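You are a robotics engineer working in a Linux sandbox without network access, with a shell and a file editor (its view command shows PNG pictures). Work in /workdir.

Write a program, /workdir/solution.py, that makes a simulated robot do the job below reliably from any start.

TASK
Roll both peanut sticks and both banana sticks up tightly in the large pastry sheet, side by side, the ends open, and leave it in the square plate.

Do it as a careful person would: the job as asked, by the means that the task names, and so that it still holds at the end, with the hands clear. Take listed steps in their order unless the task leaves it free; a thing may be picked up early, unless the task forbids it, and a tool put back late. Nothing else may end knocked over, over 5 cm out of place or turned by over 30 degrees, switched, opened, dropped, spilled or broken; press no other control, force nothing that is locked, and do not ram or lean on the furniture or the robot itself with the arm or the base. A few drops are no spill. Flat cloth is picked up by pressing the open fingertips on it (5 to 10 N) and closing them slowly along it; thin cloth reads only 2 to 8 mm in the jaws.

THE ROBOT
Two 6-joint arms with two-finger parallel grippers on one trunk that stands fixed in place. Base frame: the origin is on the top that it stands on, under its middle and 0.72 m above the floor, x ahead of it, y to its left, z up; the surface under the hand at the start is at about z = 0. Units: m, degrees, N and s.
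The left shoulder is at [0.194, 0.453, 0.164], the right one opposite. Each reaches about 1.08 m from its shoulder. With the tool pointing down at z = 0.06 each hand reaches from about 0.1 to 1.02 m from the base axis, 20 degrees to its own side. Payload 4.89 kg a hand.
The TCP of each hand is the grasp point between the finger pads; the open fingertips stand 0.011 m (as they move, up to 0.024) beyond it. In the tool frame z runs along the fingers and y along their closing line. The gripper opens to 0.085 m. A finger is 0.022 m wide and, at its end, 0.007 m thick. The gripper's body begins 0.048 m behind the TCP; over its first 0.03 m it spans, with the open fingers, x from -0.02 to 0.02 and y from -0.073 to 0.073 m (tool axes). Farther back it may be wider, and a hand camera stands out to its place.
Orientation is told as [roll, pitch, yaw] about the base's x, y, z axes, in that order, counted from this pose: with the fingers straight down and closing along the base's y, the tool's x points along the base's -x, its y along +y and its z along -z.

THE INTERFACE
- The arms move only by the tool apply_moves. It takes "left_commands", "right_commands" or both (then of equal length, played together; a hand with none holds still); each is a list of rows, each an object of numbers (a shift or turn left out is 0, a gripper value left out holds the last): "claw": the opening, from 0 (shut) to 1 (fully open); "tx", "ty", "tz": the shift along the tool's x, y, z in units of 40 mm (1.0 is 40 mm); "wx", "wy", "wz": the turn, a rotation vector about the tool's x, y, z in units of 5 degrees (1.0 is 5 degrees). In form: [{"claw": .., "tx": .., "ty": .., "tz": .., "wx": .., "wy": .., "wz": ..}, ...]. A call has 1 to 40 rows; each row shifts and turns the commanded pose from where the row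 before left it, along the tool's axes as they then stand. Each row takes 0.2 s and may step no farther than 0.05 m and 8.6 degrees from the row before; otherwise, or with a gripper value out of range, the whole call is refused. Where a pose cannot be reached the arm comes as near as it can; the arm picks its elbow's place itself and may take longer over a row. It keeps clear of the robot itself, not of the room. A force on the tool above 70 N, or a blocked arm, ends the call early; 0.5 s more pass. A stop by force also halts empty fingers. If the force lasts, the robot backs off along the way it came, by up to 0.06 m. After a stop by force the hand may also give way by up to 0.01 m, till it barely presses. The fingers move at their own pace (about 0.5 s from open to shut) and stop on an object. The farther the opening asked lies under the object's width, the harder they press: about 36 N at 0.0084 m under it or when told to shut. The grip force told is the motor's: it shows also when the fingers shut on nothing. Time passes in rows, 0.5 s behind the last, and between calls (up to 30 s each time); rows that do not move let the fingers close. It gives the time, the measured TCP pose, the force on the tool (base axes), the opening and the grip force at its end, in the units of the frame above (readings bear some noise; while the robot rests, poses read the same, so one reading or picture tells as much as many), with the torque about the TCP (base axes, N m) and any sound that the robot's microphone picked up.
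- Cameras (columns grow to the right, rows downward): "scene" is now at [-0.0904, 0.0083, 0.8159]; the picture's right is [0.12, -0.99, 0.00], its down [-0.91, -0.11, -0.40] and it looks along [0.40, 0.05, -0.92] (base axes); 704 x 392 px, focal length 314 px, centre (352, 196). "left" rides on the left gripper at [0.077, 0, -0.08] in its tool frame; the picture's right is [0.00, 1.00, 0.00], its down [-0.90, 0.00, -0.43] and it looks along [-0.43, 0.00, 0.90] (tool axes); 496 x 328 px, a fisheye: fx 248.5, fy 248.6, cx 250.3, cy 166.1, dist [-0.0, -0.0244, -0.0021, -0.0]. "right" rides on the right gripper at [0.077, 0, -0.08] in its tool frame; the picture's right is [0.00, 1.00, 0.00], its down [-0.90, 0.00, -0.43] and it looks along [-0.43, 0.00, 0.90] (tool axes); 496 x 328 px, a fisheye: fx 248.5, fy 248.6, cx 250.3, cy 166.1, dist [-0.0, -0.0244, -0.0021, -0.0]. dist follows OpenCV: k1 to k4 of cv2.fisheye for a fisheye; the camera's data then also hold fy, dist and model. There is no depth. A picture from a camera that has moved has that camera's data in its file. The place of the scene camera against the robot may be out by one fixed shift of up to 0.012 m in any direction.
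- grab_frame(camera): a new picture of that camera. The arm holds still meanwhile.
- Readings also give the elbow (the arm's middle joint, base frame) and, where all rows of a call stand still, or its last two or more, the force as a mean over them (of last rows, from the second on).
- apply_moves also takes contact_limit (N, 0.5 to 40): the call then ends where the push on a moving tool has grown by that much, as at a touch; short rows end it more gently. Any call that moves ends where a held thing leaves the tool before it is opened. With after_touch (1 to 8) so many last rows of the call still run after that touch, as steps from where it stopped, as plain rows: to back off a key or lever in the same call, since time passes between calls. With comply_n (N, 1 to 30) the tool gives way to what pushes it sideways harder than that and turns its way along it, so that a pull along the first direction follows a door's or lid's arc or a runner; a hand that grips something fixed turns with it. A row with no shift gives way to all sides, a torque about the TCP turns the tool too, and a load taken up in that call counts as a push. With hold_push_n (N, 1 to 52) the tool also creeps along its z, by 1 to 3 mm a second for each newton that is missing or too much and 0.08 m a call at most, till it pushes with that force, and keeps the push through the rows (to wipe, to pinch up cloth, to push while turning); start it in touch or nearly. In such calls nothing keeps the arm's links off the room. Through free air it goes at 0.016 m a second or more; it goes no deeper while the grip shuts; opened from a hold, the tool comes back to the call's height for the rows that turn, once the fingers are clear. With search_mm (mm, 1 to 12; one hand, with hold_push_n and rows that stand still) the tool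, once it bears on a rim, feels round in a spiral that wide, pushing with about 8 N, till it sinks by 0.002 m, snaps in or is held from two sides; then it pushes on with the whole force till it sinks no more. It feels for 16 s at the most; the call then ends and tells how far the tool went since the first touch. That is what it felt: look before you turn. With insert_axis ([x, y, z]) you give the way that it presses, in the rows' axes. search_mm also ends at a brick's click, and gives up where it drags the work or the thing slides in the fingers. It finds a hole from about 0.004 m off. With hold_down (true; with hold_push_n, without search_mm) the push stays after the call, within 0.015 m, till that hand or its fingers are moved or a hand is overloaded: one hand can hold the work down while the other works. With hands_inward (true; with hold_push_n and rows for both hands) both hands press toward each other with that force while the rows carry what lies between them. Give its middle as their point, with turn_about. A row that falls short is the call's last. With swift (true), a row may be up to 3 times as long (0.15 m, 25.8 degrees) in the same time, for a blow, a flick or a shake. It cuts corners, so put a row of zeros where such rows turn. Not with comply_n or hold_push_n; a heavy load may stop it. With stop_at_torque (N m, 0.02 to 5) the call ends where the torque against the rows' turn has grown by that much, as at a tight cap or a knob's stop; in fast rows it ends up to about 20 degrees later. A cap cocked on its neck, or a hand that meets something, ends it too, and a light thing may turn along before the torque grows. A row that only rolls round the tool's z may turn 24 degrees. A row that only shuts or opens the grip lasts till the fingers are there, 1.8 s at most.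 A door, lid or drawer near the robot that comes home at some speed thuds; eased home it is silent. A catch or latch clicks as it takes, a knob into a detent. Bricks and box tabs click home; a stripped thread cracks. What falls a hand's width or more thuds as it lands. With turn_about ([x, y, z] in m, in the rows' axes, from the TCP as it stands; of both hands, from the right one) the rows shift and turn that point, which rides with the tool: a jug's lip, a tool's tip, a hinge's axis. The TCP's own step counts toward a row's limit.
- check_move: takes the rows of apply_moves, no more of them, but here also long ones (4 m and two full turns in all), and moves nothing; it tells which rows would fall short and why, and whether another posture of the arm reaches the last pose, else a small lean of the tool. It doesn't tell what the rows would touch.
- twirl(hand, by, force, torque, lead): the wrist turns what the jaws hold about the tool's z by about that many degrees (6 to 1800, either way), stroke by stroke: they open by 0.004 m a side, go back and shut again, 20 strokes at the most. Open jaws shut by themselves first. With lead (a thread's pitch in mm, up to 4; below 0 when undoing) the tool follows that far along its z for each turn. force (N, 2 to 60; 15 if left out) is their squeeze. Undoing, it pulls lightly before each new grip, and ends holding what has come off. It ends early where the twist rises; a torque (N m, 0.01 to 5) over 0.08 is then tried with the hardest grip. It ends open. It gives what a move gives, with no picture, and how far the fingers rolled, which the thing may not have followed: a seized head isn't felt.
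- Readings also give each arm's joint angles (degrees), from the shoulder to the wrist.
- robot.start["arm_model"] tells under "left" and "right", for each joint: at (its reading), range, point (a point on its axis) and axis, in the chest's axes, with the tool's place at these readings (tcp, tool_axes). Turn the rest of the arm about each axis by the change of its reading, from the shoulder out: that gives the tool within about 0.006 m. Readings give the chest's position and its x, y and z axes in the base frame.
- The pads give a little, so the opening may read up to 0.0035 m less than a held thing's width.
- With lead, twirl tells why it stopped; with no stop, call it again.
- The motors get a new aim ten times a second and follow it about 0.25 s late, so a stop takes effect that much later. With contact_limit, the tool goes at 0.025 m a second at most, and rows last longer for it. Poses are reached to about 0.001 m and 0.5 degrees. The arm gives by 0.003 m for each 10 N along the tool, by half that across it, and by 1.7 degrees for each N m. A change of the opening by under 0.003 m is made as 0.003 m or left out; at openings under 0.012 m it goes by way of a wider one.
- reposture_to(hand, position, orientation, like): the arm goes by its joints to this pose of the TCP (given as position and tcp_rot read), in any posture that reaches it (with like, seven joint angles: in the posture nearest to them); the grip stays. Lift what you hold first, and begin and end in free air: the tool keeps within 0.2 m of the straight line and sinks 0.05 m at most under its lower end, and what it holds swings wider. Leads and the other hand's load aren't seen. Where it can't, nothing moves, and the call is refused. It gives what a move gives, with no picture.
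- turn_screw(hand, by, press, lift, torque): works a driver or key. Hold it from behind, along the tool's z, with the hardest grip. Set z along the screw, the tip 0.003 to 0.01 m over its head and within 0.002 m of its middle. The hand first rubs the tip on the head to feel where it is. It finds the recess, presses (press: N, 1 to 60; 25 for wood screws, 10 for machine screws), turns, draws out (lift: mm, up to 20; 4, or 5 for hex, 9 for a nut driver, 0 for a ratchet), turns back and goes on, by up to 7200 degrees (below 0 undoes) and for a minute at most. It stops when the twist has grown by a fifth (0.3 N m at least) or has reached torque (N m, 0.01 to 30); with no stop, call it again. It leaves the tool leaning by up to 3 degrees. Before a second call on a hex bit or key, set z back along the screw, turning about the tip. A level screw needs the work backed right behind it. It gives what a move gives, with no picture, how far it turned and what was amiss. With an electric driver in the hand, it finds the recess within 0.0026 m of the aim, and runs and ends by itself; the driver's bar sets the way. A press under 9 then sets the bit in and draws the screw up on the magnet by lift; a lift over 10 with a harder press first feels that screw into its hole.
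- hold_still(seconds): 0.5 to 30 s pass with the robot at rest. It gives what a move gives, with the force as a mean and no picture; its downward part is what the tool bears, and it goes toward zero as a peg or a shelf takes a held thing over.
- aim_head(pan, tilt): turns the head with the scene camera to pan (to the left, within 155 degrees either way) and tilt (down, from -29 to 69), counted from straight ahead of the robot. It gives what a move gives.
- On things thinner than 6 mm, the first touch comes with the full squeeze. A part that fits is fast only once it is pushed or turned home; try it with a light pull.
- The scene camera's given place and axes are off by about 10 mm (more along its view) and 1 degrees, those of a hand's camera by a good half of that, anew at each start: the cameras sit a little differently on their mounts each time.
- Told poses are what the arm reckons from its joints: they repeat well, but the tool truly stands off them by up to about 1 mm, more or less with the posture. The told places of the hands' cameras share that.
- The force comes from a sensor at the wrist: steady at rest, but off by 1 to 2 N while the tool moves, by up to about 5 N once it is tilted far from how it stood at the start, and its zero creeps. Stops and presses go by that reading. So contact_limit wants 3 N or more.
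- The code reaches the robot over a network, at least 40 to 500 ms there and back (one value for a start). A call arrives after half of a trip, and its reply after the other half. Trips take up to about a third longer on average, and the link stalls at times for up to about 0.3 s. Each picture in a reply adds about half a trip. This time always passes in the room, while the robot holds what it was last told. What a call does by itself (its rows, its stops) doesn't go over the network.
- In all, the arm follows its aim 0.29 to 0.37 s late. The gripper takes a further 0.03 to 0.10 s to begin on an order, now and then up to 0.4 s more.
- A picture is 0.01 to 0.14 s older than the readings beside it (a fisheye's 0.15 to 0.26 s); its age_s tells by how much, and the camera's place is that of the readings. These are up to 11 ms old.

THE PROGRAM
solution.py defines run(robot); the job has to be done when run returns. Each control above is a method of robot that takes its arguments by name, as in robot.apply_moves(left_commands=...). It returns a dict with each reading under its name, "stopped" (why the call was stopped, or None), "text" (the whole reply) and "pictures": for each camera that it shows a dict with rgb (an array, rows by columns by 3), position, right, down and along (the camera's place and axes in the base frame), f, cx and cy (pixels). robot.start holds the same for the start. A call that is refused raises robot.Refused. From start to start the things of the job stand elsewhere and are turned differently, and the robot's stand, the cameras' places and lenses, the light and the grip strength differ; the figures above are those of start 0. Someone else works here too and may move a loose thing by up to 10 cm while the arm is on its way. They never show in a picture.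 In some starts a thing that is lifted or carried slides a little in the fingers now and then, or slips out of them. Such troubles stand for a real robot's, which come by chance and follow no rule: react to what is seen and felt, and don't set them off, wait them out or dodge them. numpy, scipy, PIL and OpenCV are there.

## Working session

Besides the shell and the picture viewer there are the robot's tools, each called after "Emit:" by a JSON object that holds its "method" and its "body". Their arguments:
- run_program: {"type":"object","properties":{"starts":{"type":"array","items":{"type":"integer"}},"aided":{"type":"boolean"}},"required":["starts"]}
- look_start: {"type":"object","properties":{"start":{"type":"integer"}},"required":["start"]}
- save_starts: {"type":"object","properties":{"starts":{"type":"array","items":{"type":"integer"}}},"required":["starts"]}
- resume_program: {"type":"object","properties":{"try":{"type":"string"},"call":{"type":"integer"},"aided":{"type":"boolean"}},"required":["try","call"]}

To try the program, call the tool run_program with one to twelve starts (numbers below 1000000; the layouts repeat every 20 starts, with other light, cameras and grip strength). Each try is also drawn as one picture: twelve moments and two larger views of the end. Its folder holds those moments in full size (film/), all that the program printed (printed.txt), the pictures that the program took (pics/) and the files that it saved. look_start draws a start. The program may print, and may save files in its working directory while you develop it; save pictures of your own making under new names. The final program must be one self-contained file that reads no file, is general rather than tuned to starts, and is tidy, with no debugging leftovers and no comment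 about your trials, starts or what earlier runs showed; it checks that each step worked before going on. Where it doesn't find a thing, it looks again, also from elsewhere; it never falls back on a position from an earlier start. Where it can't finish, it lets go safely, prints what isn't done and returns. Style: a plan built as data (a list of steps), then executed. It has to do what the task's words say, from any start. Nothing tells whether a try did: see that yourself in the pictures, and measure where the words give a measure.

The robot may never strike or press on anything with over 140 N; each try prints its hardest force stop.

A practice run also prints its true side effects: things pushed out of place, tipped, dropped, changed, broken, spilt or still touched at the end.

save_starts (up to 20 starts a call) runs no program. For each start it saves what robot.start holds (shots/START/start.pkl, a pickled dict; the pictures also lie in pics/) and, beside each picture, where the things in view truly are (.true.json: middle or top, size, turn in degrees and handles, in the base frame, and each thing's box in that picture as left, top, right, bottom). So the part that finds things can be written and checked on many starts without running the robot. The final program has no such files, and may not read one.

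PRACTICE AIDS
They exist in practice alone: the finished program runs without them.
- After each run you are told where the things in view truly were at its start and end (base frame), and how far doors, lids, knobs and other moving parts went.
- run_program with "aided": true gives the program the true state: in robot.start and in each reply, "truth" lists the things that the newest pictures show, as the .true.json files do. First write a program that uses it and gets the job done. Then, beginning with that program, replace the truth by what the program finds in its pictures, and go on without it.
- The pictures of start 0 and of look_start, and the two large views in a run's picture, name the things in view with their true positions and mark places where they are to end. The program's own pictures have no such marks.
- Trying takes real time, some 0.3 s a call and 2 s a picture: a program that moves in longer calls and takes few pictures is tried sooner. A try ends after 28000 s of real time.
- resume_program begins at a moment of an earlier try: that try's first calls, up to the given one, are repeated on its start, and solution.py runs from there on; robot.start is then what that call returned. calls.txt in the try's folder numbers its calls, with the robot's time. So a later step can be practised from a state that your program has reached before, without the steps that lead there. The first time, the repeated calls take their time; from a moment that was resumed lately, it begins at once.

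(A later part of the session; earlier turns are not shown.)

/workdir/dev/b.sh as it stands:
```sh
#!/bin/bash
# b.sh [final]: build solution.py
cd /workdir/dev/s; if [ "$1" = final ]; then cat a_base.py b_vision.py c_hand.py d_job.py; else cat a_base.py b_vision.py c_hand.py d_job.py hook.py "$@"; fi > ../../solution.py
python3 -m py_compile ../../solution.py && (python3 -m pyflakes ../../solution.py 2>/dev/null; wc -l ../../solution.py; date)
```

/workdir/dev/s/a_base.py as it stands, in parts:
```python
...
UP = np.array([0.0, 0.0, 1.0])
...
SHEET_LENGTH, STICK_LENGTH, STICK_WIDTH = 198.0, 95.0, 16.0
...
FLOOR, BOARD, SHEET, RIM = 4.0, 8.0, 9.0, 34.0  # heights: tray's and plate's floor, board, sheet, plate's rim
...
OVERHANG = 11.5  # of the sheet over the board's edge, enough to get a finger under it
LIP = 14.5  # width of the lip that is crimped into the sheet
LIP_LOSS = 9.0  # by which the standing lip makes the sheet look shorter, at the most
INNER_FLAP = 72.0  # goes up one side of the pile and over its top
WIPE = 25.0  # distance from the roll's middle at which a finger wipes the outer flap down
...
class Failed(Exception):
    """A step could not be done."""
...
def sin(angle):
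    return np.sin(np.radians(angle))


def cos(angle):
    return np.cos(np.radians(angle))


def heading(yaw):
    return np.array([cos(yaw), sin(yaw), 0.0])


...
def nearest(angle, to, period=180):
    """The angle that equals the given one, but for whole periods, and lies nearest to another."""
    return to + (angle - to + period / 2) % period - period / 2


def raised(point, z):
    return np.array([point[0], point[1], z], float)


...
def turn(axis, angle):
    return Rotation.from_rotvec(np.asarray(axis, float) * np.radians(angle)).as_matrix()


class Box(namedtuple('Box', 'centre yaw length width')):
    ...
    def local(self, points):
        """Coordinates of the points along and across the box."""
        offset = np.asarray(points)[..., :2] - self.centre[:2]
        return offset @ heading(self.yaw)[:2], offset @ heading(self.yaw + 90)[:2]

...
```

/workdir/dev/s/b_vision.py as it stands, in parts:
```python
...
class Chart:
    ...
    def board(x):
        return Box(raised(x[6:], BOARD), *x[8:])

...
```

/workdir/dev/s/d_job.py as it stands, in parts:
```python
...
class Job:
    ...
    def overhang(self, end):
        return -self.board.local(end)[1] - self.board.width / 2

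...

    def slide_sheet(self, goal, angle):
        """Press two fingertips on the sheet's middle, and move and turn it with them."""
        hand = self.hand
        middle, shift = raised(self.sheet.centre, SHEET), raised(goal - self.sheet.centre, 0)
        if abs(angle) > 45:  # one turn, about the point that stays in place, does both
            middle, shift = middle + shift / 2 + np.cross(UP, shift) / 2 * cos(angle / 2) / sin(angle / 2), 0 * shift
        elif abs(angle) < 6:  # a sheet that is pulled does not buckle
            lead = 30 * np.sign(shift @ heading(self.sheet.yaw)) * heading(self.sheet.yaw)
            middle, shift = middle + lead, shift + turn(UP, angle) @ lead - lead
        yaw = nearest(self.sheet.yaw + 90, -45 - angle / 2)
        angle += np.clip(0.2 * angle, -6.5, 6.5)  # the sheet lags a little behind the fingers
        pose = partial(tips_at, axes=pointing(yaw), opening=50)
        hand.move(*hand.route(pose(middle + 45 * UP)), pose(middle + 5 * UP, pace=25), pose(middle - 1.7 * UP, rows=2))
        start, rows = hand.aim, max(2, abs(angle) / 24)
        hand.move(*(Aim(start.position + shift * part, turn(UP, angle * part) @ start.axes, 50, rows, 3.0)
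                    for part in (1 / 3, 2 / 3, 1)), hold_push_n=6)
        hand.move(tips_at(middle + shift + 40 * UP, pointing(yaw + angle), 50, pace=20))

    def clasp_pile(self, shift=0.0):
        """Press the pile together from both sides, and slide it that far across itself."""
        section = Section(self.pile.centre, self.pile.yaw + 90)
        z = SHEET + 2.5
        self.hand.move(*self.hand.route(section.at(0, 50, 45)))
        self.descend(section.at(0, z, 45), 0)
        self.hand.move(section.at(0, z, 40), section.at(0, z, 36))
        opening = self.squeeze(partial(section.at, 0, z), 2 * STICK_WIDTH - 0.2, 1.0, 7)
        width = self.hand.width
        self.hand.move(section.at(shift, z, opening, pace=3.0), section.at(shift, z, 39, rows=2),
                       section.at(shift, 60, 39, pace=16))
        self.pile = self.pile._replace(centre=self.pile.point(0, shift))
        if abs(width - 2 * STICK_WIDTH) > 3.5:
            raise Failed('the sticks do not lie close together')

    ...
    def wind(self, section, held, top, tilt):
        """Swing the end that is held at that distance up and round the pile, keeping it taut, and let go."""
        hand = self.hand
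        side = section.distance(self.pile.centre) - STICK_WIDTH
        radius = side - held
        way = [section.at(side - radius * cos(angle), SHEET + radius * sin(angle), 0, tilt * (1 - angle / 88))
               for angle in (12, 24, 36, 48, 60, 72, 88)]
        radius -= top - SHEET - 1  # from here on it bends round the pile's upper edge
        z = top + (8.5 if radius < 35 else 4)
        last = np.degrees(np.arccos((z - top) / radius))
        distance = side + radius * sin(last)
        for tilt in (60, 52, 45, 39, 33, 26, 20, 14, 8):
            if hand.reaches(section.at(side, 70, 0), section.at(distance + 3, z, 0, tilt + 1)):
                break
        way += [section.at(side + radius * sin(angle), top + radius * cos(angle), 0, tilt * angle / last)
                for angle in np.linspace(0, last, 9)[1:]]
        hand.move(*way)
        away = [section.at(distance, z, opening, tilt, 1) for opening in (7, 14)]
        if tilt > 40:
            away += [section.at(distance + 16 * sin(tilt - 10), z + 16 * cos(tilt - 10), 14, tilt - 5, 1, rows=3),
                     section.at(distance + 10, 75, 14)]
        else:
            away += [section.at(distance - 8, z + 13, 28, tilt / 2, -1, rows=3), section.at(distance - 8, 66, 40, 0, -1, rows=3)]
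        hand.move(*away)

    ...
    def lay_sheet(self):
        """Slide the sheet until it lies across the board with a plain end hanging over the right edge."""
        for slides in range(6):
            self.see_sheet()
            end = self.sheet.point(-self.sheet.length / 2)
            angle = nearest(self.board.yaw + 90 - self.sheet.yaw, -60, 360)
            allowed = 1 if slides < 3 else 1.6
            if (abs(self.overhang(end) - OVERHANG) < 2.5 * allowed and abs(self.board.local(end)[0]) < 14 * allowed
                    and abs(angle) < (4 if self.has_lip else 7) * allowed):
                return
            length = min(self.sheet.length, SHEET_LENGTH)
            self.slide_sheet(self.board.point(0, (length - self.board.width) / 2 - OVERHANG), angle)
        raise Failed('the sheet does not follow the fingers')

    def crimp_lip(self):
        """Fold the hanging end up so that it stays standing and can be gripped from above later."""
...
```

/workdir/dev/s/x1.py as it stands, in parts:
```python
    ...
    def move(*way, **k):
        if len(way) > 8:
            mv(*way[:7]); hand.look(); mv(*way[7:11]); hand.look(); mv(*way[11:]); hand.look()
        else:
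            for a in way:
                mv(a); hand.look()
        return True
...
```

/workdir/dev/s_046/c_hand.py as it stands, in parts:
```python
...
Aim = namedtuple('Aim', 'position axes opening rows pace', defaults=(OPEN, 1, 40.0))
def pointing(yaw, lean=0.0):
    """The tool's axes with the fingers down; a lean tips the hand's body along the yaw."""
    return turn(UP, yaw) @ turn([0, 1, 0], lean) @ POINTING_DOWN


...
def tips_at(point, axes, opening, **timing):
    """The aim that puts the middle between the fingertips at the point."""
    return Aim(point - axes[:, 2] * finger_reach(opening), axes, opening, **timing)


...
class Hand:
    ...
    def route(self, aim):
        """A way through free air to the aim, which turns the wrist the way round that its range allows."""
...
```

View /tmp/a.png

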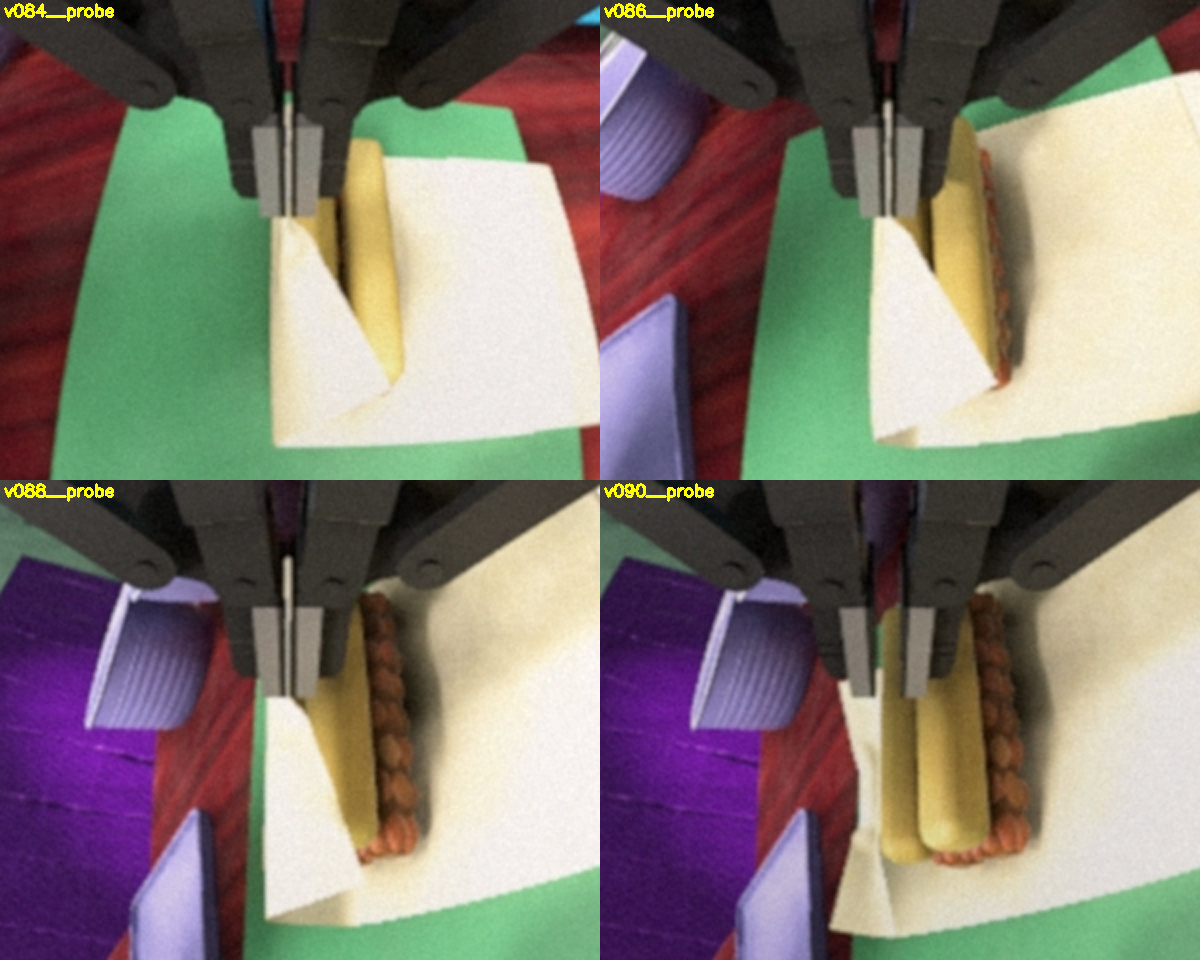

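```bash
cd /workdir; cp -r dev/s dev/s_050; python3 - <<'EOF'
import re
p='dev/s/a_base.py'; s=open(p).read()
s=s.replace("LIP_LOSS = 9.0 ","LIP_LOSS = 13.0 ").replace("INNER_FLAP = 72.0  # goes up one side of the pile and over its top","INNER_FLAP = 77.0  # goes up one side of the pile, over its top and round the far edge")
open(p,'w').write(s)
p='dev/s/d_job.py'; s=open(p).read()
old=s[s.index("    def slide_sheet(self, goal, angle):"):s.index("    def clasp_pile(self")]
new='''    def drag_sheet(self, point, yaw, shift, angle):
        """Press two fingertips on the sheet at a point, and move and turn it with them."""
        hand, point = self.hand, raised(point, SHEET)
        yaw = nearest(yaw, -45 - angle / 2)
        pose = partial(tips_at, axes=pointing(yaw), opening=50)
        hand.move(*hand.route(pose(point + 45 * UP)), pose(point + 5 * UP, pace=25), pose(point - 1.7 * UP, rows=2))
        start, rows = hand.aim, max(2, abs(angle) / 24)
        hand.move(*(Aim(start.position + shift * part, turn(UP, angle * part) @ start.axes, 50, rows, 3.0)
                    for part in (1 / 3, 2 / 3, 1)), hold_push_n=6)
        hand.move(tips_at(point + shift + 40 * UP, pointing(yaw + angle), 50, pace=20))

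    def slide_sheet(self, goal, angle):
        """Move the sheet by its middle to the goal, and turn it."""
        middle, shift = self.sheet.centre, raised(goal - self.sheet.centre, 0)
        if abs(angle) > 45:  # one turn, about the point that stays in place, does both
            middle, shift = middle + shift / 2 + np.cross(UP, shift) / 2 * cos(angle / 2) / sin(angle / 2), 0 * shift
        lag = np.clip(0.2 * angle, -6.5, 6.5)  # of the sheet behind the fingers
        self.drag_sheet(middle, self.sheet.yaw + 90, shift, angle + lag)

    def pull_sheet(self, distance):
        """Move the sheet lengthwise by its leading end, so that it does not buckle."""
        lead = self.sheet.point(60 * np.sign(distance))
        self.drag_sheet(lead, self.sheet.yaw, distance * heading(self.sheet.yaw), 0)

'''
s=s.replace(old,new)
old=s[s.index("            allowed = 1 if slides < 3"):s.index("        raise Failed('the sheet does not follow")]
new='''            allowed = 1 if slides < 3 else 1.6
            if abs(self.board.local(end)[0]) > 14 * allowed or abs(angle) > (4 if self.has_lip else 7) * allowed:
                length = min(self.sheet.length, SHEET_LENGTH)
                self.slide_sheet(self.board.point(0, (length - self.board.width) / 2 - OVERHANG), angle)
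            elif abs(self.overhang(end) - OVERHANG) > 2.5 * allowed:
                self.pull_sheet(self.overhang(end) - OVERHANG)
            else:
                return
'''
s=s.replace(old,new)
s=s.replace("z = top + (8.5 if radius < 35 else 4)","z = top + np.clip(34.5 - radius, 4, 8.5)  # the lower finger has to clear the pile")
open(p,'w').write(s)
EOF
dev/b.sh
```

```text
1211 ../../solution.py
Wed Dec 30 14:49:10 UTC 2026
```

Emit:
{"method": "run_program", "body": {"starts": [435,402,416,15,306,312,417,419], "aided": true}}

```text
start 435: the program ran to its end; ended at 187 s after 131 calls; force stops 0; side effects: none; picture: runs/052_start435/film.png
truly, at the start (base frame, m): plate top [0.48, -0.201, 0.004], turned 90.0 degrees; large pastry sheet middle [0.235, -0.013, 0.008], its own corners [[0.158, 0.075, 0.008], [0.122, -0.045, 0.008], [0.312, -0.102, 0.008], [0.348, 0.018, 0.008]], 100% lying open; peanut stick middle [0.243, 0.294, 0.012], turned 0.0 degrees; peanut stick middle [0.243, 0.253, 0.012], turned 0.0 degrees; banana stick middle [0.243, 0.212, 0.012], turned 0.0 degrees; banana stick middle [0.243, 0.171, 0.012], turned 0.0 degrees; wide bowl middle [0.462, 0.023, 0.041], turned 90.0 degrees; pastry wrapper middle [0.498, 0.038, 0.01], its own corners [[0.517, 0.018, 0.02], [0.508, 0.061, 0.027], [0.481, 0.057, 0.004], [0.481, 0.012, 0.004]], 93% lying open; pastry wrapper middle [0.483, 0.01, 0.011], its own corners [[0.51, -0.009, 0.022], [0.496, 0.035, 0.009], [0.455, 0.027, 0.008], [0.466, -0.011, 0.01]], 100% lying open; peanut roll middle [0.619, 0.031, 0.009], turned 106.0 degrees; pastry wrapper middle [0.48, 0.016, 0.009], its own corners [[0.514, -0.002, 0.023], [0.493, 0.041, 0.008], [0.448, 0.034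, 0.006], [0.462, -0.008, 0.008]], 100% lying open; pastry wrapper middle [0.484, 0.023, 0.008], its own corners [[0.517, 0.007, 0.022], [0.499, 0.046, 0.011], [0.452, 0.038, 0.006], [0.464, -0.001, 0.008]], 100% lying open; pastry wrapper middle [0.475, -0.001, 0.008], its own corners [[0.499, -0.017, 0.019], [0.501, 0.021, 0.006], [0.445, 0.015, 0.005], [0.454, -0.022, 0.01]], 100% lying open; pastry wrapper middle [0.469, 0.016, 0.01], its own corners [[0.505, 0.012, 0.014], [0.477, 0.047, 0.006], [0.435, 0.021, 0.006], [0.457, -0.016, 0.01]], 100% lying open; pastry wrapper middle [0.481, 0.027, 0.007], its own corners [[0.516, 0.016, 0.02], [0.495, 0.056, 0.012], [0.445, 0.035, 0.005], [0.463, 0.0, 0.008]], 100% lying open; pastry wrapper middle [0.466, 0.003, 0.009], its own corners [[0.494, -0.014, 0.015], [0.487, 0.025, 0.008], [0.439, 0.019, 0.005], [0.443, -0.019, 0.01]], 100% lying open
truly, at the end (base frame, m): plate top [0.479, -0.201, 0.004], turned 90.0 degrees; large pastry sheet middle [0.477, -0.201, 0.023], its own corners [[0.511, -0.254, 0.037], [0.425, -0.169, 0.037], [0.447, -0.142, 0.021], [0.534, -0.23, 0.018]], 25% lying open; peanut stick middle [0.477, -0.197, 0.013], turned -45.0 degrees; peanut stick middle [0.466, -0.208, 0.013], turned -45.0 degrees; square plate middle [0.48, -0.201, 0.018], turned 90.0 degrees; peanut roll middle [0.514, -0.165, 0.009], turned 123.0 degrees; peanut roll middle [0.521, -0.154, 0.009], turned 123.0 degrees; peanut roll middle [0.53, -0.147, 0.009], turned 123.0 degrees; peanut roll middle [0.538, -0.141, 0.011], turned 126.0 degrees; wide bowl middle [0.462, 0.023, 0.041], turned 90.0 degrees; pastry wrapper middle [0.462, 0.014, 0.01], its own corners [[0.491, 0.004, 0.012], [0.475, 0.04, 0.008],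 [0.436, 0.027, 0.006], [0.453, -0.016, 0.01]], 100% lying open; pastry wrapper middle [0.483, 0.01, 0.011], its own corners [[0.51, -0.009, 0.022], [0.496, 0.035, 0.009], [0.455, 0.027, 0.008], [0.466, -0.011, 0.01]], 100% lying open; pastry wrapper middle [0.469, 0.016, 0.01], its own corners [[0.505, 0.012, 0.014], [0.477, 0.047, 0.006], [0.435, 0.021, 0.006], [0.457, -0.016, 0.01]], 100% lying open; pastry wrapper middle [0.48, 0.016, 0.009], its own corners [[0.514, -0.002, 0.023], [0.493, 0.041, 0.008], [0.448, 0.034, 0.006], [0.462, -0.008, 0.008]], 100% lying open; pastry wrapper middle [0.484, 0.023, 0.008], its own corners [[0.517, 0.007, 0.022], [0.499, 0.046, 0.011], [0.452, 0.038, 0.006], [0.464, -0.001, 0.008]], 100% lying open; pastry wrapper middle [0.481, 0.027, 0.007], its own corners [[0.516, 0.016, 0.02], [0.495, 0.056, 0.012], [0.445, 0.035, 0.005], [0.463, 0.0, 0.008]], 100% lying open
The roll lies in the plate.

start 402: the program ran to its end; ended at 221 s after 139 calls; force stops 0; side effects: none; picture: runs/052_start402/film.png
truly, at the start (base frame, m): plate top [0.48, -0.201, 0.004], turned 90.0 degrees; large pastry sheet middle [0.248, 0.0, 0.008], its own corners [[0.149, 0.063, 0.008], [0.149, -0.062, 0.008], [0.347, -0.062, 0.008], [0.347, 0.063, 0.008]], 100% lying open; peanut stick middle [0.244, 0.286, 0.012], turned 3.0 degrees; peanut stick middle [0.246, 0.245, 0.012], turned 3.0 degrees; banana stick middle [0.248, 0.204, 0.012], turned 3.0 degrees; banana stick middle [0.251, 0.163, 0.012], turned 3.0 degrees; wide bowl middle [0.462, 0.023, 0.041], turned 90.0 degrees; pastry wrapper middle [0.483, 0.01, 0.011], its own corners [[0.51, -0.009, 0.022], [0.496, 0.035, 0.009], [0.455, 0.027, 0.008],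 [0.466, -0.011, 0.01]], 100% lying open; pastry wrapper middle [0.462, 0.014, 0.01], its own corners [[0.491, 0.004, 0.012], [0.475, 0.04, 0.008], [0.436, 0.027, 0.006], [0.453, -0.016, 0.01]], 100% lying open; pastry wrapper middle [0.469, 0.016, 0.01], its own corners [[0.505, 0.012, 0.014], [0.477, 0.047, 0.006], [0.435, 0.021, 0.006], [0.457, -0.016, 0.01]], 100% lying open; pastry wrapper middle [0.466, 0.003, 0.009], its own corners [[0.494, -0.014, 0.015], [0.487, 0.025, 0.008], [0.439, 0.019, 0.005], [0.443, -0.019, 0.01]], 100% lying open; pastry wrapper middle [0.48, 0.016, 0.009], its own corners [[0.514, -0.002, 0.023], [0.493, 0.041, 0.008], [0.448, 0.034, 0.006], [0.462, -0.008, 0.008]], 100% lying open; pastry wrapper middle [0.462, 0.018, 0.009], its own corners [[0.487, 0.001, 0.011], [0.484, 0.044, 0.006], [0.439, 0.032, 0.006], [0.437, -0.007, 0.006]], 100% lying open; pastry wrapper middle [0.475, -0.001, 0.008], its own corners [[0.499, -0.017, 0.019], [0.501, 0.021, 0.006], [0.445, 0.015, 0.005], [0.454, -0.022, 0.01]], 100% lying open; pastry wrapper middle [0.484, 0.023, 0.008], its own corners [[0.517, 0.007, 0.022], [0.499, 0.046, 0.011], [0.452, 0.038, 0.006], [0.464, -0.001, 0.008]], 100% lying open; pastry wrapper middle [0.498, 0.038, 0.01], its own corners [[0.517, 0.018, 0.02], [0.508, 0.061, 0.027], [0.481, 0.057, 0.004], [0.481, 0.012, 0.004]], 93% lying open
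truly, at the end (base frame, m): plate top [0.479, -0.201, 0.004], turned 90.0 degrees; large pastry sheet middle [0.475, -0.206, 0.026], its own corners [[0.503, -0.264, 0.032], [0.42, -0.18, 0.027], [0.448, -0.146, 0.022], [0.535, -0.233, 0.026]], 25% lying open; peanut stick middle [0.481, -0.201, 0.013], turned -45.0 degrees; peanut stick middle [0.469, -0.212, 0.013], turned -45.0 degrees; square plate middle [0.479, -0.201, 0.018], turned 90.0 degrees; peanut roll middle [0.514, -0.165, 0.009], turned 123.0 degrees; peanut roll middle [0.521, -0.154, 0.009], turned 123.0 degrees; peanut roll middle [0.53, -0.147, 0.009], turned 123.0 degrees; peanut roll middle [0.538, -0.141, 0.011], turned 126.0 degrees; wide bowl middle [0.462, 0.023, 0.041], turned 90.0 degrees; pastry wrapper middle [0.462, 0.014, 0.01], its own corners [[0.491, 0.004, 0.012], [0.475, 0.04, 0.008], [0.436, 0.027, 0.006], [0.453, -0.016, 0.01]], 100% lying open; pastry wrapper middle [0.483, 0.01, 0.011], its own corners [[0.51, -0.009, 0.022], [0.496, 0.035, 0.009], [0.455, 0.027, 0.008], [0.466, -0.011, 0.01]], 100% lying open; pastry wrapper middle [0.469, 0.016, 0.01], its own corners [[0.505, 0.012, 0.014], [0.477, 0.047, 0.006], [0.435, 0.021, 0.006], [0.457, -0.016, 0.01]], 100% lying open; pastry wrapper middle [0.48, 0.016, 0.009], its own corners [[0.514, -0.002, 0.023], [0.493, 0.041, 0.008], [0.448, 0.034, 0.006], [0.462, -0.008, 0.008]], 100% lying open; pastry wrapper middle [0.484, 0.023, 0.008], its own corners [[0.517, 0.007, 0.022], [0.499, 0.046, 0.011], [0.452, 0.038, 0.006], [0.464, -0.001, 0.008]], 100% lying open; pastry wrapper middle [0.481, 0.027, 0.007], its own corners [[0.516, 0.016, 0.02], [0.495, 0.056, 0.012], [0.445, 0.035, 0.005], [0.463, 0.0, 0.008]], 100% lying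 open
The roll lies in the plate.

start 416: the program ran to its end; ended at 203 s after 138 calls; force stops 0; side effects: none; picture: runs/052_start416/film.png
truly, at the start (base frame, m): plate top [0.48, -0.201, 0.004], turned 90.0 degrees; large pastry sheet middle [0.256, 0.012, 0.008], its own corners [[0.163, 0.084, 0.008], [0.151, -0.041, 0.008], [0.348, -0.06, 0.008], [0.36, 0.064, 0.008]], 100% lying open; peanut stick middle [0.243, 0.294, 0.012], turned 0.0 degrees; peanut stick middle [0.243, 0.253, 0.012], turned 0.0 degrees; banana stick middle [0.243, 0.212, 0.012], turned 0.0 degrees; banana stick middle [0.243, 0.171, 0.012], turned 0.0 degrees; wide bowl middle [0.462, 0.023, 0.041], turned 90.0 degrees; pastry wrapper middle [0.483, 0.01, 0.011], its own corners [[0.51, -0.009, 0.022], [0.496, 0.035, 0.009], [0.455, 0.027, 0.008], [0.466, -0.011, 0.01]], 100% lying open; pastry wrapper middle [0.462, 0.014, 0.01], its own corners [[0.491, 0.004, 0.012], [0.475, 0.04, 0.008], [0.436, 0.027, 0.006], [0.453, -0.016, 0.01]], 100% lying open; pastry wrapper middle [0.469, 0.016, 0.01], its own corners [[0.505, 0.012, 0.014], [0.477, 0.047, 0.006], [0.435, 0.021, 0.006], [0.457, -0.016, 0.01]], 100% lying open; pastry wrapper middle [0.466, 0.003, 0.009], its own corners [[0.494, -0.014, 0.015], [0.487, 0.025, 0.008], [0.439, 0.019, 0.005], [0.443, -0.019, 0.01]], 100% lying open; pastry wrapper middle [0.48, 0.016, 0.009], its own corners [[0.514, -0.002, 0.023], [0.493, 0.041, 0.008], [0.448, 0.034, 0.006], [0.462, -0.008, 0.008]], 100% lying open; pastry wrapper middle [0.462, 0.018, 0.009], its own corners [[0.487, 0.001, 0.011], [0.484, 0.044, 0.006], [0.439, 0.032, 0.006], [0.437, -0.007, 0.006]], 100% lying open; pastry wrapper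 middle [0.475, -0.001, 0.008], its own corners [[0.499, -0.017, 0.019], [0.501, 0.021, 0.006], [0.445, 0.015, 0.005], [0.454, -0.022, 0.01]], 100% lying open; pastry wrapper middle [0.484, 0.023, 0.008], its own corners [[0.517, 0.007, 0.022], [0.499, 0.046, 0.011], [0.452, 0.038, 0.006], [0.464, -0.001, 0.008]], 100% lying open; pastry wrapper middle [0.498, 0.038, 0.01], its own corners [[0.517, 0.018, 0.02], [0.508, 0.061, 0.027], [0.481, 0.057, 0.004], [0.481, 0.012, 0.004]], 93% lying open
truly, at the end (base frame, m): plate top [0.48, -0.201, 0.004], turned 90.0 degrees; large pastry sheet middle [0.476, -0.199, 0.023], its own corners [[0.506, -0.254, 0.037], [0.426, -0.166, 0.037], [0.447, -0.138, 0.024], [0.532, -0.23, 0.02]], 25% lying open; peanut stick middle [0.479, -0.198, 0.013], turned -47.0 degrees; peanut stick middle [0.466, -0.209, 0.013], turned -47.0 degrees; square plate middle [0.48, -0.201, 0.018], turned 90.0 degrees; peanut roll middle [0.514, -0.165, 0.009], turned 123.0 degrees; peanut roll middle [0.521, -0.154, 0.009], turned 123.0 degrees; peanut roll middle [0.53, -0.147, 0.009], turned 123.0 degrees; peanut roll middle [0.538, -0.141, 0.011], turned 126.0 degrees; wide bowl middle [0.462, 0.023, 0.041], turned 90.0 degrees; pastry wrapper middle [0.462, 0.014, 0.01], its own corners [[0.491, 0.004, 0.012], [0.475, 0.04, 0.008], [0.436, 0.027, 0.006], [0.453, -0.016, 0.01]], 100% lying open; pastry wrapper middle [0.462, 0.018, 0.009], its own corners [[0.487, 0.001, 0.011], [0.484, 0.044, 0.006], [0.439, 0.032, 0.006], [0.437, -0.007, 0.006]], 100% lying open; pastry wrapper middle [0.469, 0.016, 0.01], its own corners [[0.505, 0.012, 0.014], [0.477, 0.047, 0.006], [0.435, 0.021, 0.006], [0.457, -0.016, 0.01]], 100% lying open; pastry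 wrapper middle [0.483, 0.01, 0.011], its own corners [[0.51, -0.009, 0.022], [0.496, 0.035, 0.009], [0.455, 0.027, 0.008], [0.466, -0.011, 0.01]], 100% lying open; pastry wrapper middle [0.48, 0.016, 0.009], its own corners [[0.514, -0.002, 0.023], [0.493, 0.041, 0.008], [0.448, 0.034, 0.006], [0.462, -0.008, 0.008]], 100% lying open; pastry wrapper middle [0.484, 0.023, 0.008], its own corners [[0.517, 0.007, 0.022], [0.499, 0.046, 0.011], [0.452, 0.038, 0.006], [0.464, -0.001, 0.008]], 100% lying open
The roll lies in the plate.

start 15: the program ran to its end; ended at 187 s after 137 calls; force stops 0; side effects: none; picture: runs/052_start15/film.png
truly, at the start (base frame, m): plate top [0.48, -0.201, 0.004], turned 90.0 degrees; large pastry sheet middle [0.235, -0.013, 0.008], its own corners [[0.158, 0.075, 0.008], [0.122, -0.045, 0.008], [0.312, -0.102, 0.008], [0.348, 0.018, 0.008]], 100% lying open; peanut stick middle [0.243, 0.294, 0.012], turned 0.0 degrees; peanut stick middle [0.243, 0.253, 0.012], turned 0.0 degrees; banana stick middle [0.243, 0.212, 0.012], turned 0.0 degrees; banana stick middle [0.243, 0.171, 0.012], turned 0.0 degrees; wide bowl middle [0.462, 0.023, 0.041], turned 90.0 degrees; peanut middle [0.43, 0.148, 0.023], turned 103.0 degrees; peanut middle [0.444, 0.139, 0.021], turned -14.0 degrees; pastry wrapper middle [0.462, 0.014, 0.01], its own corners [[0.491, 0.004, 0.012], [0.475, 0.04, 0.008], [0.436, 0.027, 0.006], [0.453, -0.016, 0.01]], 100% lying open; pastry brush middle [0.245, 0.44, 0.006], turned -94.0 degrees; pastry wrapper middle [0.469, 0.016, 0.01], its own corners [[0.505, 0.012, 0.014], [0.477, 0.047, 0.006], [0.435, 0.021, 0.006], [0.457, -0.016, 0.01]], 100% lying open; peanut middle [0.431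, 0.158, 0.023], turned 95.0 degrees; peanut middle [0.463, 0.134, 0.02], turned 14.0 degrees; peanut middle [0.449, 0.153, 0.023], turned -28.0 degrees; pastry wrapper middle [0.466, 0.003, 0.009], its own corners [[0.494, -0.014, 0.015], [0.487, 0.025, 0.008], [0.439, 0.019, 0.005], [0.443, -0.019, 0.01]], 100% lying open
truly, at the end (base frame, m): plate top [0.479, -0.201, 0.004], turned 90.0 degrees; large pastry sheet middle [0.474, -0.203, 0.025], its own corners [[0.501, -0.261, 0.034], [0.419, -0.173, 0.034], [0.449, -0.142, 0.022], [0.532, -0.234, 0.022]], 24% lying open; peanut stick middle [0.479, -0.198, 0.013], turned -46.0 degrees; peanut stick middle [0.467, -0.209, 0.013], turned -46.0 degrees; square plate middle [0.48, -0.201, 0.018], turned 90.0 degrees; peanut roll middle [0.514, -0.165, 0.009], turned 123.0 degrees; peanut roll middle [0.521, -0.154, 0.009], turned 123.0 degrees; peanut roll middle [0.53, -0.147, 0.009], turned 123.0 degrees; peanut roll middle [0.538, -0.141, 0.011], turned 126.0 degrees; pastry wrapper middle [0.475, -0.001, 0.008], its own corners [[0.499, -0.017, 0.019], [0.501, 0.021, 0.006], [0.445, 0.015, 0.005], [0.454, -0.022, 0.01]], 100% lying open; wide bowl middle [0.462, 0.023, 0.041], turned 90.0 degrees; pastry wrapper middle [0.462, 0.014, 0.01], its own corners [[0.491, 0.004, 0.012], [0.475, 0.04, 0.008], [0.436, 0.027, 0.006], [0.453, -0.016, 0.01]], 100% lying open; pastry wrapper middle [0.483, 0.01, 0.011], its own corners [[0.51, -0.009, 0.022], [0.496, 0.035, 0.009], [0.455, 0.027, 0.008], [0.466, -0.011, 0.01]], 100% lying open; pastry wrapper middle [0.469, 0.016, 0.01], its own corners [[0.505, 0.012, 0.014], [0.477, 0.047, 0.006], [0.435, 0.021, 0.006], [0.457, -0.016, 0.01]], 100% lying open; pastry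 wrapper middle [0.48, 0.016, 0.009], its own corners [[0.514, -0.002, 0.023], [0.493, 0.041, 0.008], [0.448, 0.034, 0.006], [0.462, -0.008, 0.008]], 100% lying open; pastry wrapper middle [0.484, 0.023, 0.008], its own corners [[0.517, 0.007, 0.022], [0.499, 0.046, 0.011], [0.452, 0.038, 0.006], [0.464, -0.001, 0.008]], 100% lying open
The roll lies in the plate.

start 306: the program ran to its end; ended at 223 s after 150 calls; force stops 0; side effects: none; picture: runs/052_start306/film.png
truly, at the start (base frame, m): plate top [0.48, -0.201, 0.004], turned 90.0 degrees; large pastry sheet middle [0.244, 0.005, 0.008], its own corners [[0.154, 0.081, 0.008], [0.137, -0.043, 0.008], [0.333, -0.071, 0.008], [0.35, 0.053, 0.008]], 100% lying open; peanut stick middle [0.243, 0.294, 0.012], turned 0.0 degrees; peanut stick middle [0.243, 0.253, 0.012], turned 0.0 degrees; banana stick middle [0.243, 0.212, 0.012], turned 0.0 degrees; banana stick middle [0.243, 0.171, 0.012], turned 0.0 degrees; wide bowl middle [0.462, 0.023, 0.041], turned 90.0 degrees; pastry wrapper middle [0.483, 0.01, 0.011], its own corners [[0.51, -0.009, 0.022], [0.496, 0.035, 0.009], [0.455, 0.027, 0.008], [0.466, -0.011, 0.01]], 100% lying open; pastry wrapper middle [0.462, 0.014, 0.01], its own corners [[0.491, 0.004, 0.012], [0.475, 0.04, 0.008], [0.436, 0.027, 0.006], [0.453, -0.016, 0.01]], 100% lying open; pastry wrapper middle [0.469, 0.016, 0.01], its own corners [[0.505, 0.012, 0.014], [0.477, 0.047, 0.006], [0.435, 0.021, 0.006], [0.457, -0.016, 0.01]], 100% lying open; pastry wrapper middle [0.466, 0.003, 0.009], its own corners [[0.494, -0.014, 0.015], [0.487, 0.025, 0.008], [0.439, 0.019, 0.005], [0.443, -0.019, 0.01]], 100% lying open; pastry wrapper middle [0.48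, 0.016, 0.009], its own corners [[0.514, -0.002, 0.023], [0.493, 0.041, 0.008], [0.448, 0.034, 0.006], [0.462, -0.008, 0.008]], 100% lying open; pastry wrapper middle [0.462, 0.018, 0.009], its own corners [[0.487, 0.001, 0.011], [0.484, 0.044, 0.006], [0.439, 0.032, 0.006], [0.437, -0.007, 0.006]], 100% lying open; pastry wrapper middle [0.475, -0.001, 0.008], its own corners [[0.499, -0.017, 0.019], [0.501, 0.021, 0.006], [0.445, 0.015, 0.005], [0.454, -0.022, 0.01]], 100% lying open; pastry wrapper middle [0.484, 0.023, 0.008], its own corners [[0.517, 0.007, 0.022], [0.499, 0.046, 0.011], [0.452, 0.038, 0.006], [0.464, -0.001, 0.008]], 100% lying open; pastry wrapper middle [0.498, 0.038, 0.01], its own corners [[0.517, 0.018, 0.02], [0.508, 0.061, 0.027], [0.481, 0.057, 0.004], [0.481, 0.012, 0.004]], 93% lying open
truly, at the end (base frame, m): plate top [0.479, -0.201, 0.004], turned 90.0 degrees; large pastry sheet middle [0.475, -0.201, 0.026], its own corners [[0.499, -0.26, 0.033], [0.421, -0.173, 0.031], [0.451, -0.139, 0.024], [0.533, -0.232, 0.024]], 25% lying open; peanut stick middle [0.478, -0.195, 0.013], turned -47.0 degrees; peanut stick middle [0.467, -0.208, 0.013], turned -47.0 degrees; square plate middle [0.48, -0.201, 0.018], turned 90.0 degrees; peanut roll middle [0.514, -0.165, 0.009], turned 123.0 degrees; peanut roll middle [0.521, -0.154, 0.009], turned 123.0 degrees; peanut roll middle [0.53, -0.147, 0.009], turned 123.0 degrees; peanut roll middle [0.538, -0.141, 0.011], turned 126.0 degrees; pastry wrapper middle [0.475, -0.001, 0.008], its own corners [[0.499, -0.017, 0.019], [0.501, 0.021, 0.006], [0.445, 0.015, 0.005], [0.454, -0.022, 0.01]], 100% lying open; wide bowl middle [0.462, 0.023, 0.041], turned 90.0 degrees; pastry wrapper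 middle [0.462, 0.014, 0.01], its own corners [[0.491, 0.004, 0.012], [0.475, 0.04, 0.008], [0.436, 0.027, 0.006], [0.453, -0.016, 0.01]], 100% lying open; pastry wrapper middle [0.483, 0.01, 0.011], its own corners [[0.51, -0.009, 0.022], [0.496, 0.035, 0.009], [0.455, 0.027, 0.008], [0.466, -0.011, 0.01]], 100% lying open; pastry wrapper middle [0.469, 0.016, 0.01], its own corners [[0.505, 0.012, 0.014], [0.477, 0.047, 0.006], [0.435, 0.021, 0.006], [0.457, -0.016, 0.01]], 100% lying open; pastry wrapper middle [0.48, 0.016, 0.009], its own corners [[0.514, -0.002, 0.023], [0.493, 0.041, 0.008], [0.448, 0.034, 0.006], [0.462, -0.008, 0.008]], 100% lying open; pastry wrapper middle [0.484, 0.023, 0.008], its own corners [[0.517, 0.007, 0.022], [0.499, 0.046, 0.011], [0.452, 0.038, 0.006], [0.464, -0.001, 0.008]], 100% lying open
The roll lies in the plate.

start 312: the program ran to its end; ended at 233 s after 133 calls; force stops 0; side effects: none; picture: runs/052_start312/film.png
truly, at the start (base frame, m): plate top [0.485, -0.203, 0.004], turned 90.0 degrees; large pastry sheet middle [0.269, 0.002, 0.008], its own corners [[0.171, 0.066, 0.008], [0.169, -0.059, 0.008], [0.367, -0.062, 0.008], [0.369, 0.063, 0.008]], 100% lying open; peanut stick middle [0.243, 0.294, 0.012], turned 0.0 degrees; peanut stick middle [0.243, 0.253, 0.012], turned 0.0 degrees; banana stick middle [0.243, 0.212, 0.012], turned 0.0 degrees; banana stick middle [0.243, 0.171, 0.012], turned 0.0 degrees; wide bowl middle [0.462, 0.023, 0.041], turned 90.0 degrees; pastry brush middle [0.245, 0.44, 0.006], turned -94.0 degrees; pastry wrapper middle [0.462, 0.015, 0.01], its own corners [[0.491, 0.004, 0.012], [0.475, 0.04, 0.008], [0.436, 0.028, 0.006], [0.453, -0.016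, 0.01]], 100% lying open; pastry wrapper middle [0.462, 0.018, 0.009], its own corners [[0.487, 0.001, 0.011], [0.484, 0.044, 0.006], [0.439, 0.032, 0.006], [0.437, -0.007, 0.006]], 100% lying open; pastry wrapper middle [0.469, 0.016, 0.01], its own corners [[0.505, 0.012, 0.014], [0.477, 0.047, 0.006], [0.435, 0.021, 0.006], [0.457, -0.016, 0.01]], 100% lying open; pastry wrapper middle [0.466, 0.003, 0.009], its own corners [[0.494, -0.014, 0.015], [0.487, 0.025, 0.008], [0.439, 0.019, 0.005], [0.443, -0.019, 0.01]], 100% lying open; pastry wrapper middle [0.483, 0.01, 0.011], its own corners [[0.51, -0.009, 0.022], [0.496, 0.035, 0.009], [0.455, 0.027, 0.008], [0.466, -0.011, 0.01]], 100% lying open; pastry wrapper middle [0.464, -0.006, 0.006], its own corners [[0.485, -0.014, 0.007], [0.466, 0.022, 0.004], [0.442, 0.002, 0.004], [0.461, -0.031, 0.019]], 100% lying open; peanut middle [0.43, 0.148, 0.023], turned 103.0 degrees; pastry wrapper middle [0.48, 0.016, 0.009], its own corners [[0.514, -0.002, 0.023], [0.493, 0.041, 0.008], [0.448, 0.034, 0.006], [0.462, -0.007, 0.008]], 100% lying open
truly, at the end (base frame, m): plate top [0.485, -0.203, 0.004], turned 90.0 degrees; large pastry sheet middle [0.48, -0.206, 0.026], its own corners [[0.505, -0.265, 0.027], [0.422, -0.176, 0.031], [0.457, -0.142, 0.025], [0.539, -0.236, 0.025]], 26% lying open; peanut stick middle [0.484, -0.199, 0.013], turned -45.0 degrees; peanut stick middle [0.472, -0.21, 0.013], turned -45.0 degrees; square plate middle [0.485, -0.203, 0.018], turned 90.0 degrees; peanut roll middle [0.519, -0.167, 0.009], turned 123.0 degrees; peanut roll middle [0.526, -0.156, 0.009], turned 123.0 degrees; peanut roll middle [0.536, -0.149, 0.009], turned 123.0 degrees; peanut roll middle [0.544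, -0.143, 0.011], turned 126.0 degrees; wide bowl middle [0.462, 0.023, 0.041], turned 90.0 degrees; pastry wrapper middle [0.483, 0.01, 0.011], its own corners [[0.51, -0.009, 0.022], [0.496, 0.035, 0.009], [0.455, 0.027, 0.008], [0.466, -0.011, 0.01]], 100% lying open; pastry wrapper middle [0.469, 0.016, 0.01], its own corners [[0.505, 0.012, 0.014], [0.477, 0.047, 0.006], [0.435, 0.021, 0.006], [0.457, -0.016, 0.01]], 100% lying open; pastry wrapper middle [0.462, 0.018, 0.009], its own corners [[0.487, 0.001, 0.011], [0.484, 0.044, 0.006], [0.439, 0.032, 0.006], [0.437, -0.007, 0.006]], 100% lying open; pastry wrapper middle [0.48, 0.016, 0.009], its own corners [[0.514, -0.002, 0.023], [0.493, 0.041, 0.008], [0.448, 0.034, 0.006], [0.462, -0.007, 0.008]], 100% lying open; pastry wrapper middle [0.484, 0.023, 0.008], its own corners [[0.517, 0.008, 0.022], [0.499, 0.047, 0.011], [0.452, 0.038, 0.006], [0.464, -0.001, 0.008]], 100% lying open; pastry wrapper middle [0.481, 0.027, 0.007], its own corners [[0.516, 0.017, 0.02], [0.495, 0.057, 0.012], [0.445, 0.036, 0.005], [0.463, 0.0, 0.008]], 100% lying open
The roll lies in the plate.

start 417: the program ran to its end; ended at 189 s after 139 calls; force stops 0; side effects: none; picture: runs/052_start417/film.png
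truly, at the start (base frame, m): plate top [0.48, -0.201, 0.004], turned 90.0 degrees; large pastry sheet middle [0.249, 0.003, 0.008], its own corners [[0.152, 0.07, 0.008], [0.147, -0.055, 0.008], [0.345, -0.063, 0.008], [0.35, 0.062, 0.008]], 100% lying open; peanut stick middle [0.243, 0.294, 0.012], turned 0.0 degrees; peanut stick middle [0.243, 0.253, 0.012], turned 0.0 degrees; banana stick middle [0.243, 0.212, 0.012], turned 0.0 degrees; banana stick middle [0.243, 0.171, 0.012], turned 0.0 degrees; wide bowl middle [0.462, 0.023, 0.041], turned 90.0 degrees; pastry wrapper middle [0.483, 0.01, 0.011], its own corners [[0.51, -0.009, 0.022], [0.496, 0.035, 0.009], [0.455, 0.027, 0.008], [0.466, -0.011, 0.01]], 100% lying open; pastry wrapper middle [0.462, 0.014, 0.01], its own corners [[0.491, 0.004, 0.012], [0.475, 0.04, 0.008], [0.436, 0.027, 0.006], [0.453, -0.016, 0.01]], 100% lying open; pastry wrapper middle [0.469, 0.016, 0.01], its own corners [[0.505, 0.012, 0.014], [0.477, 0.047, 0.006], [0.435, 0.021, 0.006], [0.457, -0.016, 0.01]], 100% lying open; pastry wrapper middle [0.48, 0.016, 0.009], its own corners [[0.514, -0.002, 0.023], [0.493, 0.041, 0.008], [0.448, 0.034, 0.006], [0.462, -0.008, 0.008]], 100% lying open; pastry wrapper middle [0.466, 0.003, 0.009], its own corners [[0.494, -0.014, 0.015], [0.487, 0.025, 0.008], [0.439, 0.019, 0.005], [0.443, -0.019, 0.01]], 100% lying open; pastry wrapper middle [0.462, 0.018, 0.009], its own corners [[0.487, 0.001, 0.011], [0.484, 0.044, 0.006], [0.439, 0.032, 0.006], [0.437, -0.007, 0.006]], 100% lying open; pastry wrapper middle [0.484, 0.023, 0.008], its own corners [[0.517, 0.007, 0.022], [0.499, 0.046, 0.011], [0.452, 0.038, 0.006], [0.464, -0.001, 0.008]], 100% lying open; pastry wrapper middle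 [0.475, -0.001, 0.008], its own corners [[0.499, -0.017, 0.019], [0.501, 0.021, 0.006], [0.445, 0.015, 0.005], [0.454, -0.022, 0.01]], 100% lying open; pastry wrapper middle [0.498, 0.038, 0.01], its own corners [[0.517, 0.018, 0.02], [0.508, 0.061, 0.027], [0.481, 0.057, 0.004], [0.481, 0.012, 0.004]], 93% lying open
truly, at the end (base frame, m): plate top [0.479, -0.201, 0.004], turned 90.0 degrees; large pastry sheet middle [0.475, -0.201, 0.025], its own corners [[0.501, -0.259, 0.035], [0.419, -0.172, 0.034], [0.449, -0.139, 0.024], [0.534, -0.229, 0.023]], 25% lying open; peanut stick middle [0.48, -0.197, 0.013], turned -46.0 degrees; peanut stick middle [0.467, -0.208, 0.013], turned -46.0 degrees; square plate middle [0.48, -0.201, 0.018], turned 90.0 degrees; peanut roll middle [0.514, -0.165, 0.009], turned 123.0 degrees; peanut roll middle [0.521, -0.154, 0.009], turned 123.0 degrees; peanut roll middle [0.53, -0.147, 0.009], turned 123.0 degrees; peanut roll middle [0.538, -0.141, 0.011], turned 126.0 degrees; wide bowl middle [0.462, 0.023, 0.041], turned 90.0 degrees; pastry wrapper middle [0.469, 0.016, 0.01], its own corners [[0.505, 0.012, 0.014], [0.477, 0.047, 0.006], [0.435, 0.021, 0.006], [0.457, -0.016, 0.01]], 100% lying open; pastry wrapper middle [0.483, 0.01, 0.011], its own corners [[0.51, -0.009, 0.022], [0.496, 0.035, 0.009], [0.455, 0.027, 0.008], [0.466, -0.011, 0.01]], 100% lying open; pastry wrapper middle [0.48, 0.016, 0.009], its own corners [[0.514, -0.002, 0.023], [0.493, 0.041, 0.008], [0.448, 0.034, 0.006], [0.462, -0.008, 0.008]], 100% lying open; pastry wrapper middle [0.484, 0.023, 0.008], its own corners [[0.517, 0.007, 0.022], [0.499, 0.046, 0.011], [0.452, 0.038, 0.006], [0.464, -0.001, 0.008]], 100% lying open; pastry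 wrapper middle [0.481, 0.027, 0.007], its own corners [[0.516, 0.016, 0.02], [0.495, 0.056, 0.012], [0.445, 0.035, 0.005], [0.463, 0.0, 0.008]], 100% lying open; pastry wrapper middle [0.498, 0.038, 0.01], its own corners [[0.517, 0.018, 0.02], [0.508, 0.061, 0.027], [0.481, 0.057, 0.004], [0.481, 0.012, 0.004]], 93% lying open
The roll lies in the plate.

start 419: the program ran to its end; ended at 211 s after 141 calls; force stops 0; side effects: none; picture: runs/052_start419/film.png
truly, at the start (base frame, m): plate top [0.48, -0.201, 0.004], turned 90.0 degrees; large pastry sheet middle [0.251, -0.006, 0.008], its own corners [[0.149, 0.051, 0.008], [0.156, -0.074, 0.008], [0.353, -0.064, 0.008], [0.347, 0.061, 0.008]], 100% lying open; peanut stick middle [0.243, 0.294, 0.012], turned 0.0 degrees; peanut stick middle [0.243, 0.253, 0.012], turned 0.0 degrees; banana stick middle [0.243, 0.212, 0.012], turned 0.0 degrees; banana stick middle [0.243, 0.171, 0.012], turned 0.0 degrees; wide bowl middle [0.462, 0.023, 0.041], turned 90.0 degrees; pastry wrapper middle [0.498, 0.038, 0.01], its own corners [[0.517, 0.018, 0.02], [0.508, 0.061, 0.027], [0.481, 0.057, 0.004], [0.481, 0.012, 0.004]], 93% lying open; peanut middle [0.465, 0.144, 0.022], turned -5.0 degrees; pastry wrapper middle [0.462, 0.014, 0.01], its own corners [[0.491, 0.004, 0.012], [0.475, 0.04, 0.008], [0.436, 0.027, 0.006], [0.453, -0.016, 0.01]], 100% lying open; pastry wrapper middle [0.469, 0.016, 0.01], its own corners [[0.505, 0.012, 0.014], [0.477, 0.047, 0.006], [0.435, 0.021, 0.006], [0.457, -0.016, 0.01]], 100% lying open; pastry wrapper middle [0.483, 0.01, 0.011], its own corners [[0.51, -0.009, 0.022], [0.496, 0.035, 0.009], [0.455, 0.027, 0.008], [0.466, -0.011, 0.01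]], 100% lying open; ribbed bowl middle [0.47, 0.179, 0.041], turned 90.0 degrees; pastry wrapper middle [0.462, 0.018, 0.009], its own corners [[0.487, 0.001, 0.011], [0.484, 0.044, 0.006], [0.439, 0.032, 0.006], [0.437, -0.007, 0.006]], 100% lying open; pastry wrapper middle [0.484, 0.023, 0.008], its own corners [[0.517, 0.007, 0.022], [0.499, 0.046, 0.011], [0.452, 0.038, 0.006], [0.464, -0.001, 0.008]], 100% lying open; pastry wrapper middle [0.48, 0.016, 0.009], its own corners [[0.514, -0.002, 0.023], [0.493, 0.041, 0.008], [0.448, 0.034, 0.006], [0.462, -0.008, 0.008]], 100% lying open
truly, at the end (base frame, m): plate top [0.479, -0.201, 0.004], turned 90.0 degrees; large pastry sheet middle [0.474, -0.203, 0.025], its own corners [[0.501, -0.261, 0.033], [0.419, -0.172, 0.033], [0.449, -0.146, 0.017], [0.531, -0.233, 0.021]], 24% lying open; peanut stick middle [0.479, -0.199, 0.013], turned -46.0 degrees; peanut stick middle [0.466, -0.209, 0.013], turned -46.0 degrees; square plate middle [0.48, -0.201, 0.018], turned 90.0 degrees; peanut roll middle [0.514, -0.165, 0.009], turned 123.0 degrees; peanut roll middle [0.521, -0.154, 0.009], turned 123.0 degrees; peanut roll middle [0.53, -0.147, 0.009], turned 123.0 degrees; peanut roll middle [0.538, -0.141, 0.011], turned 126.0 degrees; wide bowl middle [0.462, 0.023, 0.041], turned 90.0 degrees; pastry wrapper middle [0.462, 0.014, 0.01], its own corners [[0.491, 0.004, 0.012], [0.475, 0.04, 0.008], [0.436, 0.027, 0.006], [0.453, -0.016, 0.01]], 100% lying open; pastry wrapper middle [0.483, 0.01, 0.011], its own corners [[0.51, -0.009, 0.022], [0.496, 0.035, 0.009], [0.455, 0.027, 0.008], [0.466, -0.011, 0.01]], 100% lying open; pastry wrapper middle [0.469, 0.016, 0.01], its own corners [[0.505, 0.012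, 0.014], [0.477, 0.047, 0.006], [0.435, 0.021, 0.006], [0.457, -0.016, 0.01]], 100% lying open; pastry wrapper middle [0.48, 0.016, 0.009], its own corners [[0.514, -0.002, 0.023], [0.493, 0.041, 0.008], [0.448, 0.034, 0.006], [0.462, -0.008, 0.008]], 100% lying open; pastry wrapper middle [0.484, 0.023, 0.008], its own corners [[0.517, 0.007, 0.022], [0.499, 0.046, 0.011], [0.452, 0.038, 0.006], [0.464, -0.001, 0.008]], 100% lying open; pastry wrapper middle [0.481, 0.027, 0.007], its own corners [[0.516, 0.016, 0.02], [0.495, 0.056, 0.012], [0.445, 0.035, 0.005], [0.463, 0.0, 0.008]], 100% lying open
The roll lies in the plate.
```

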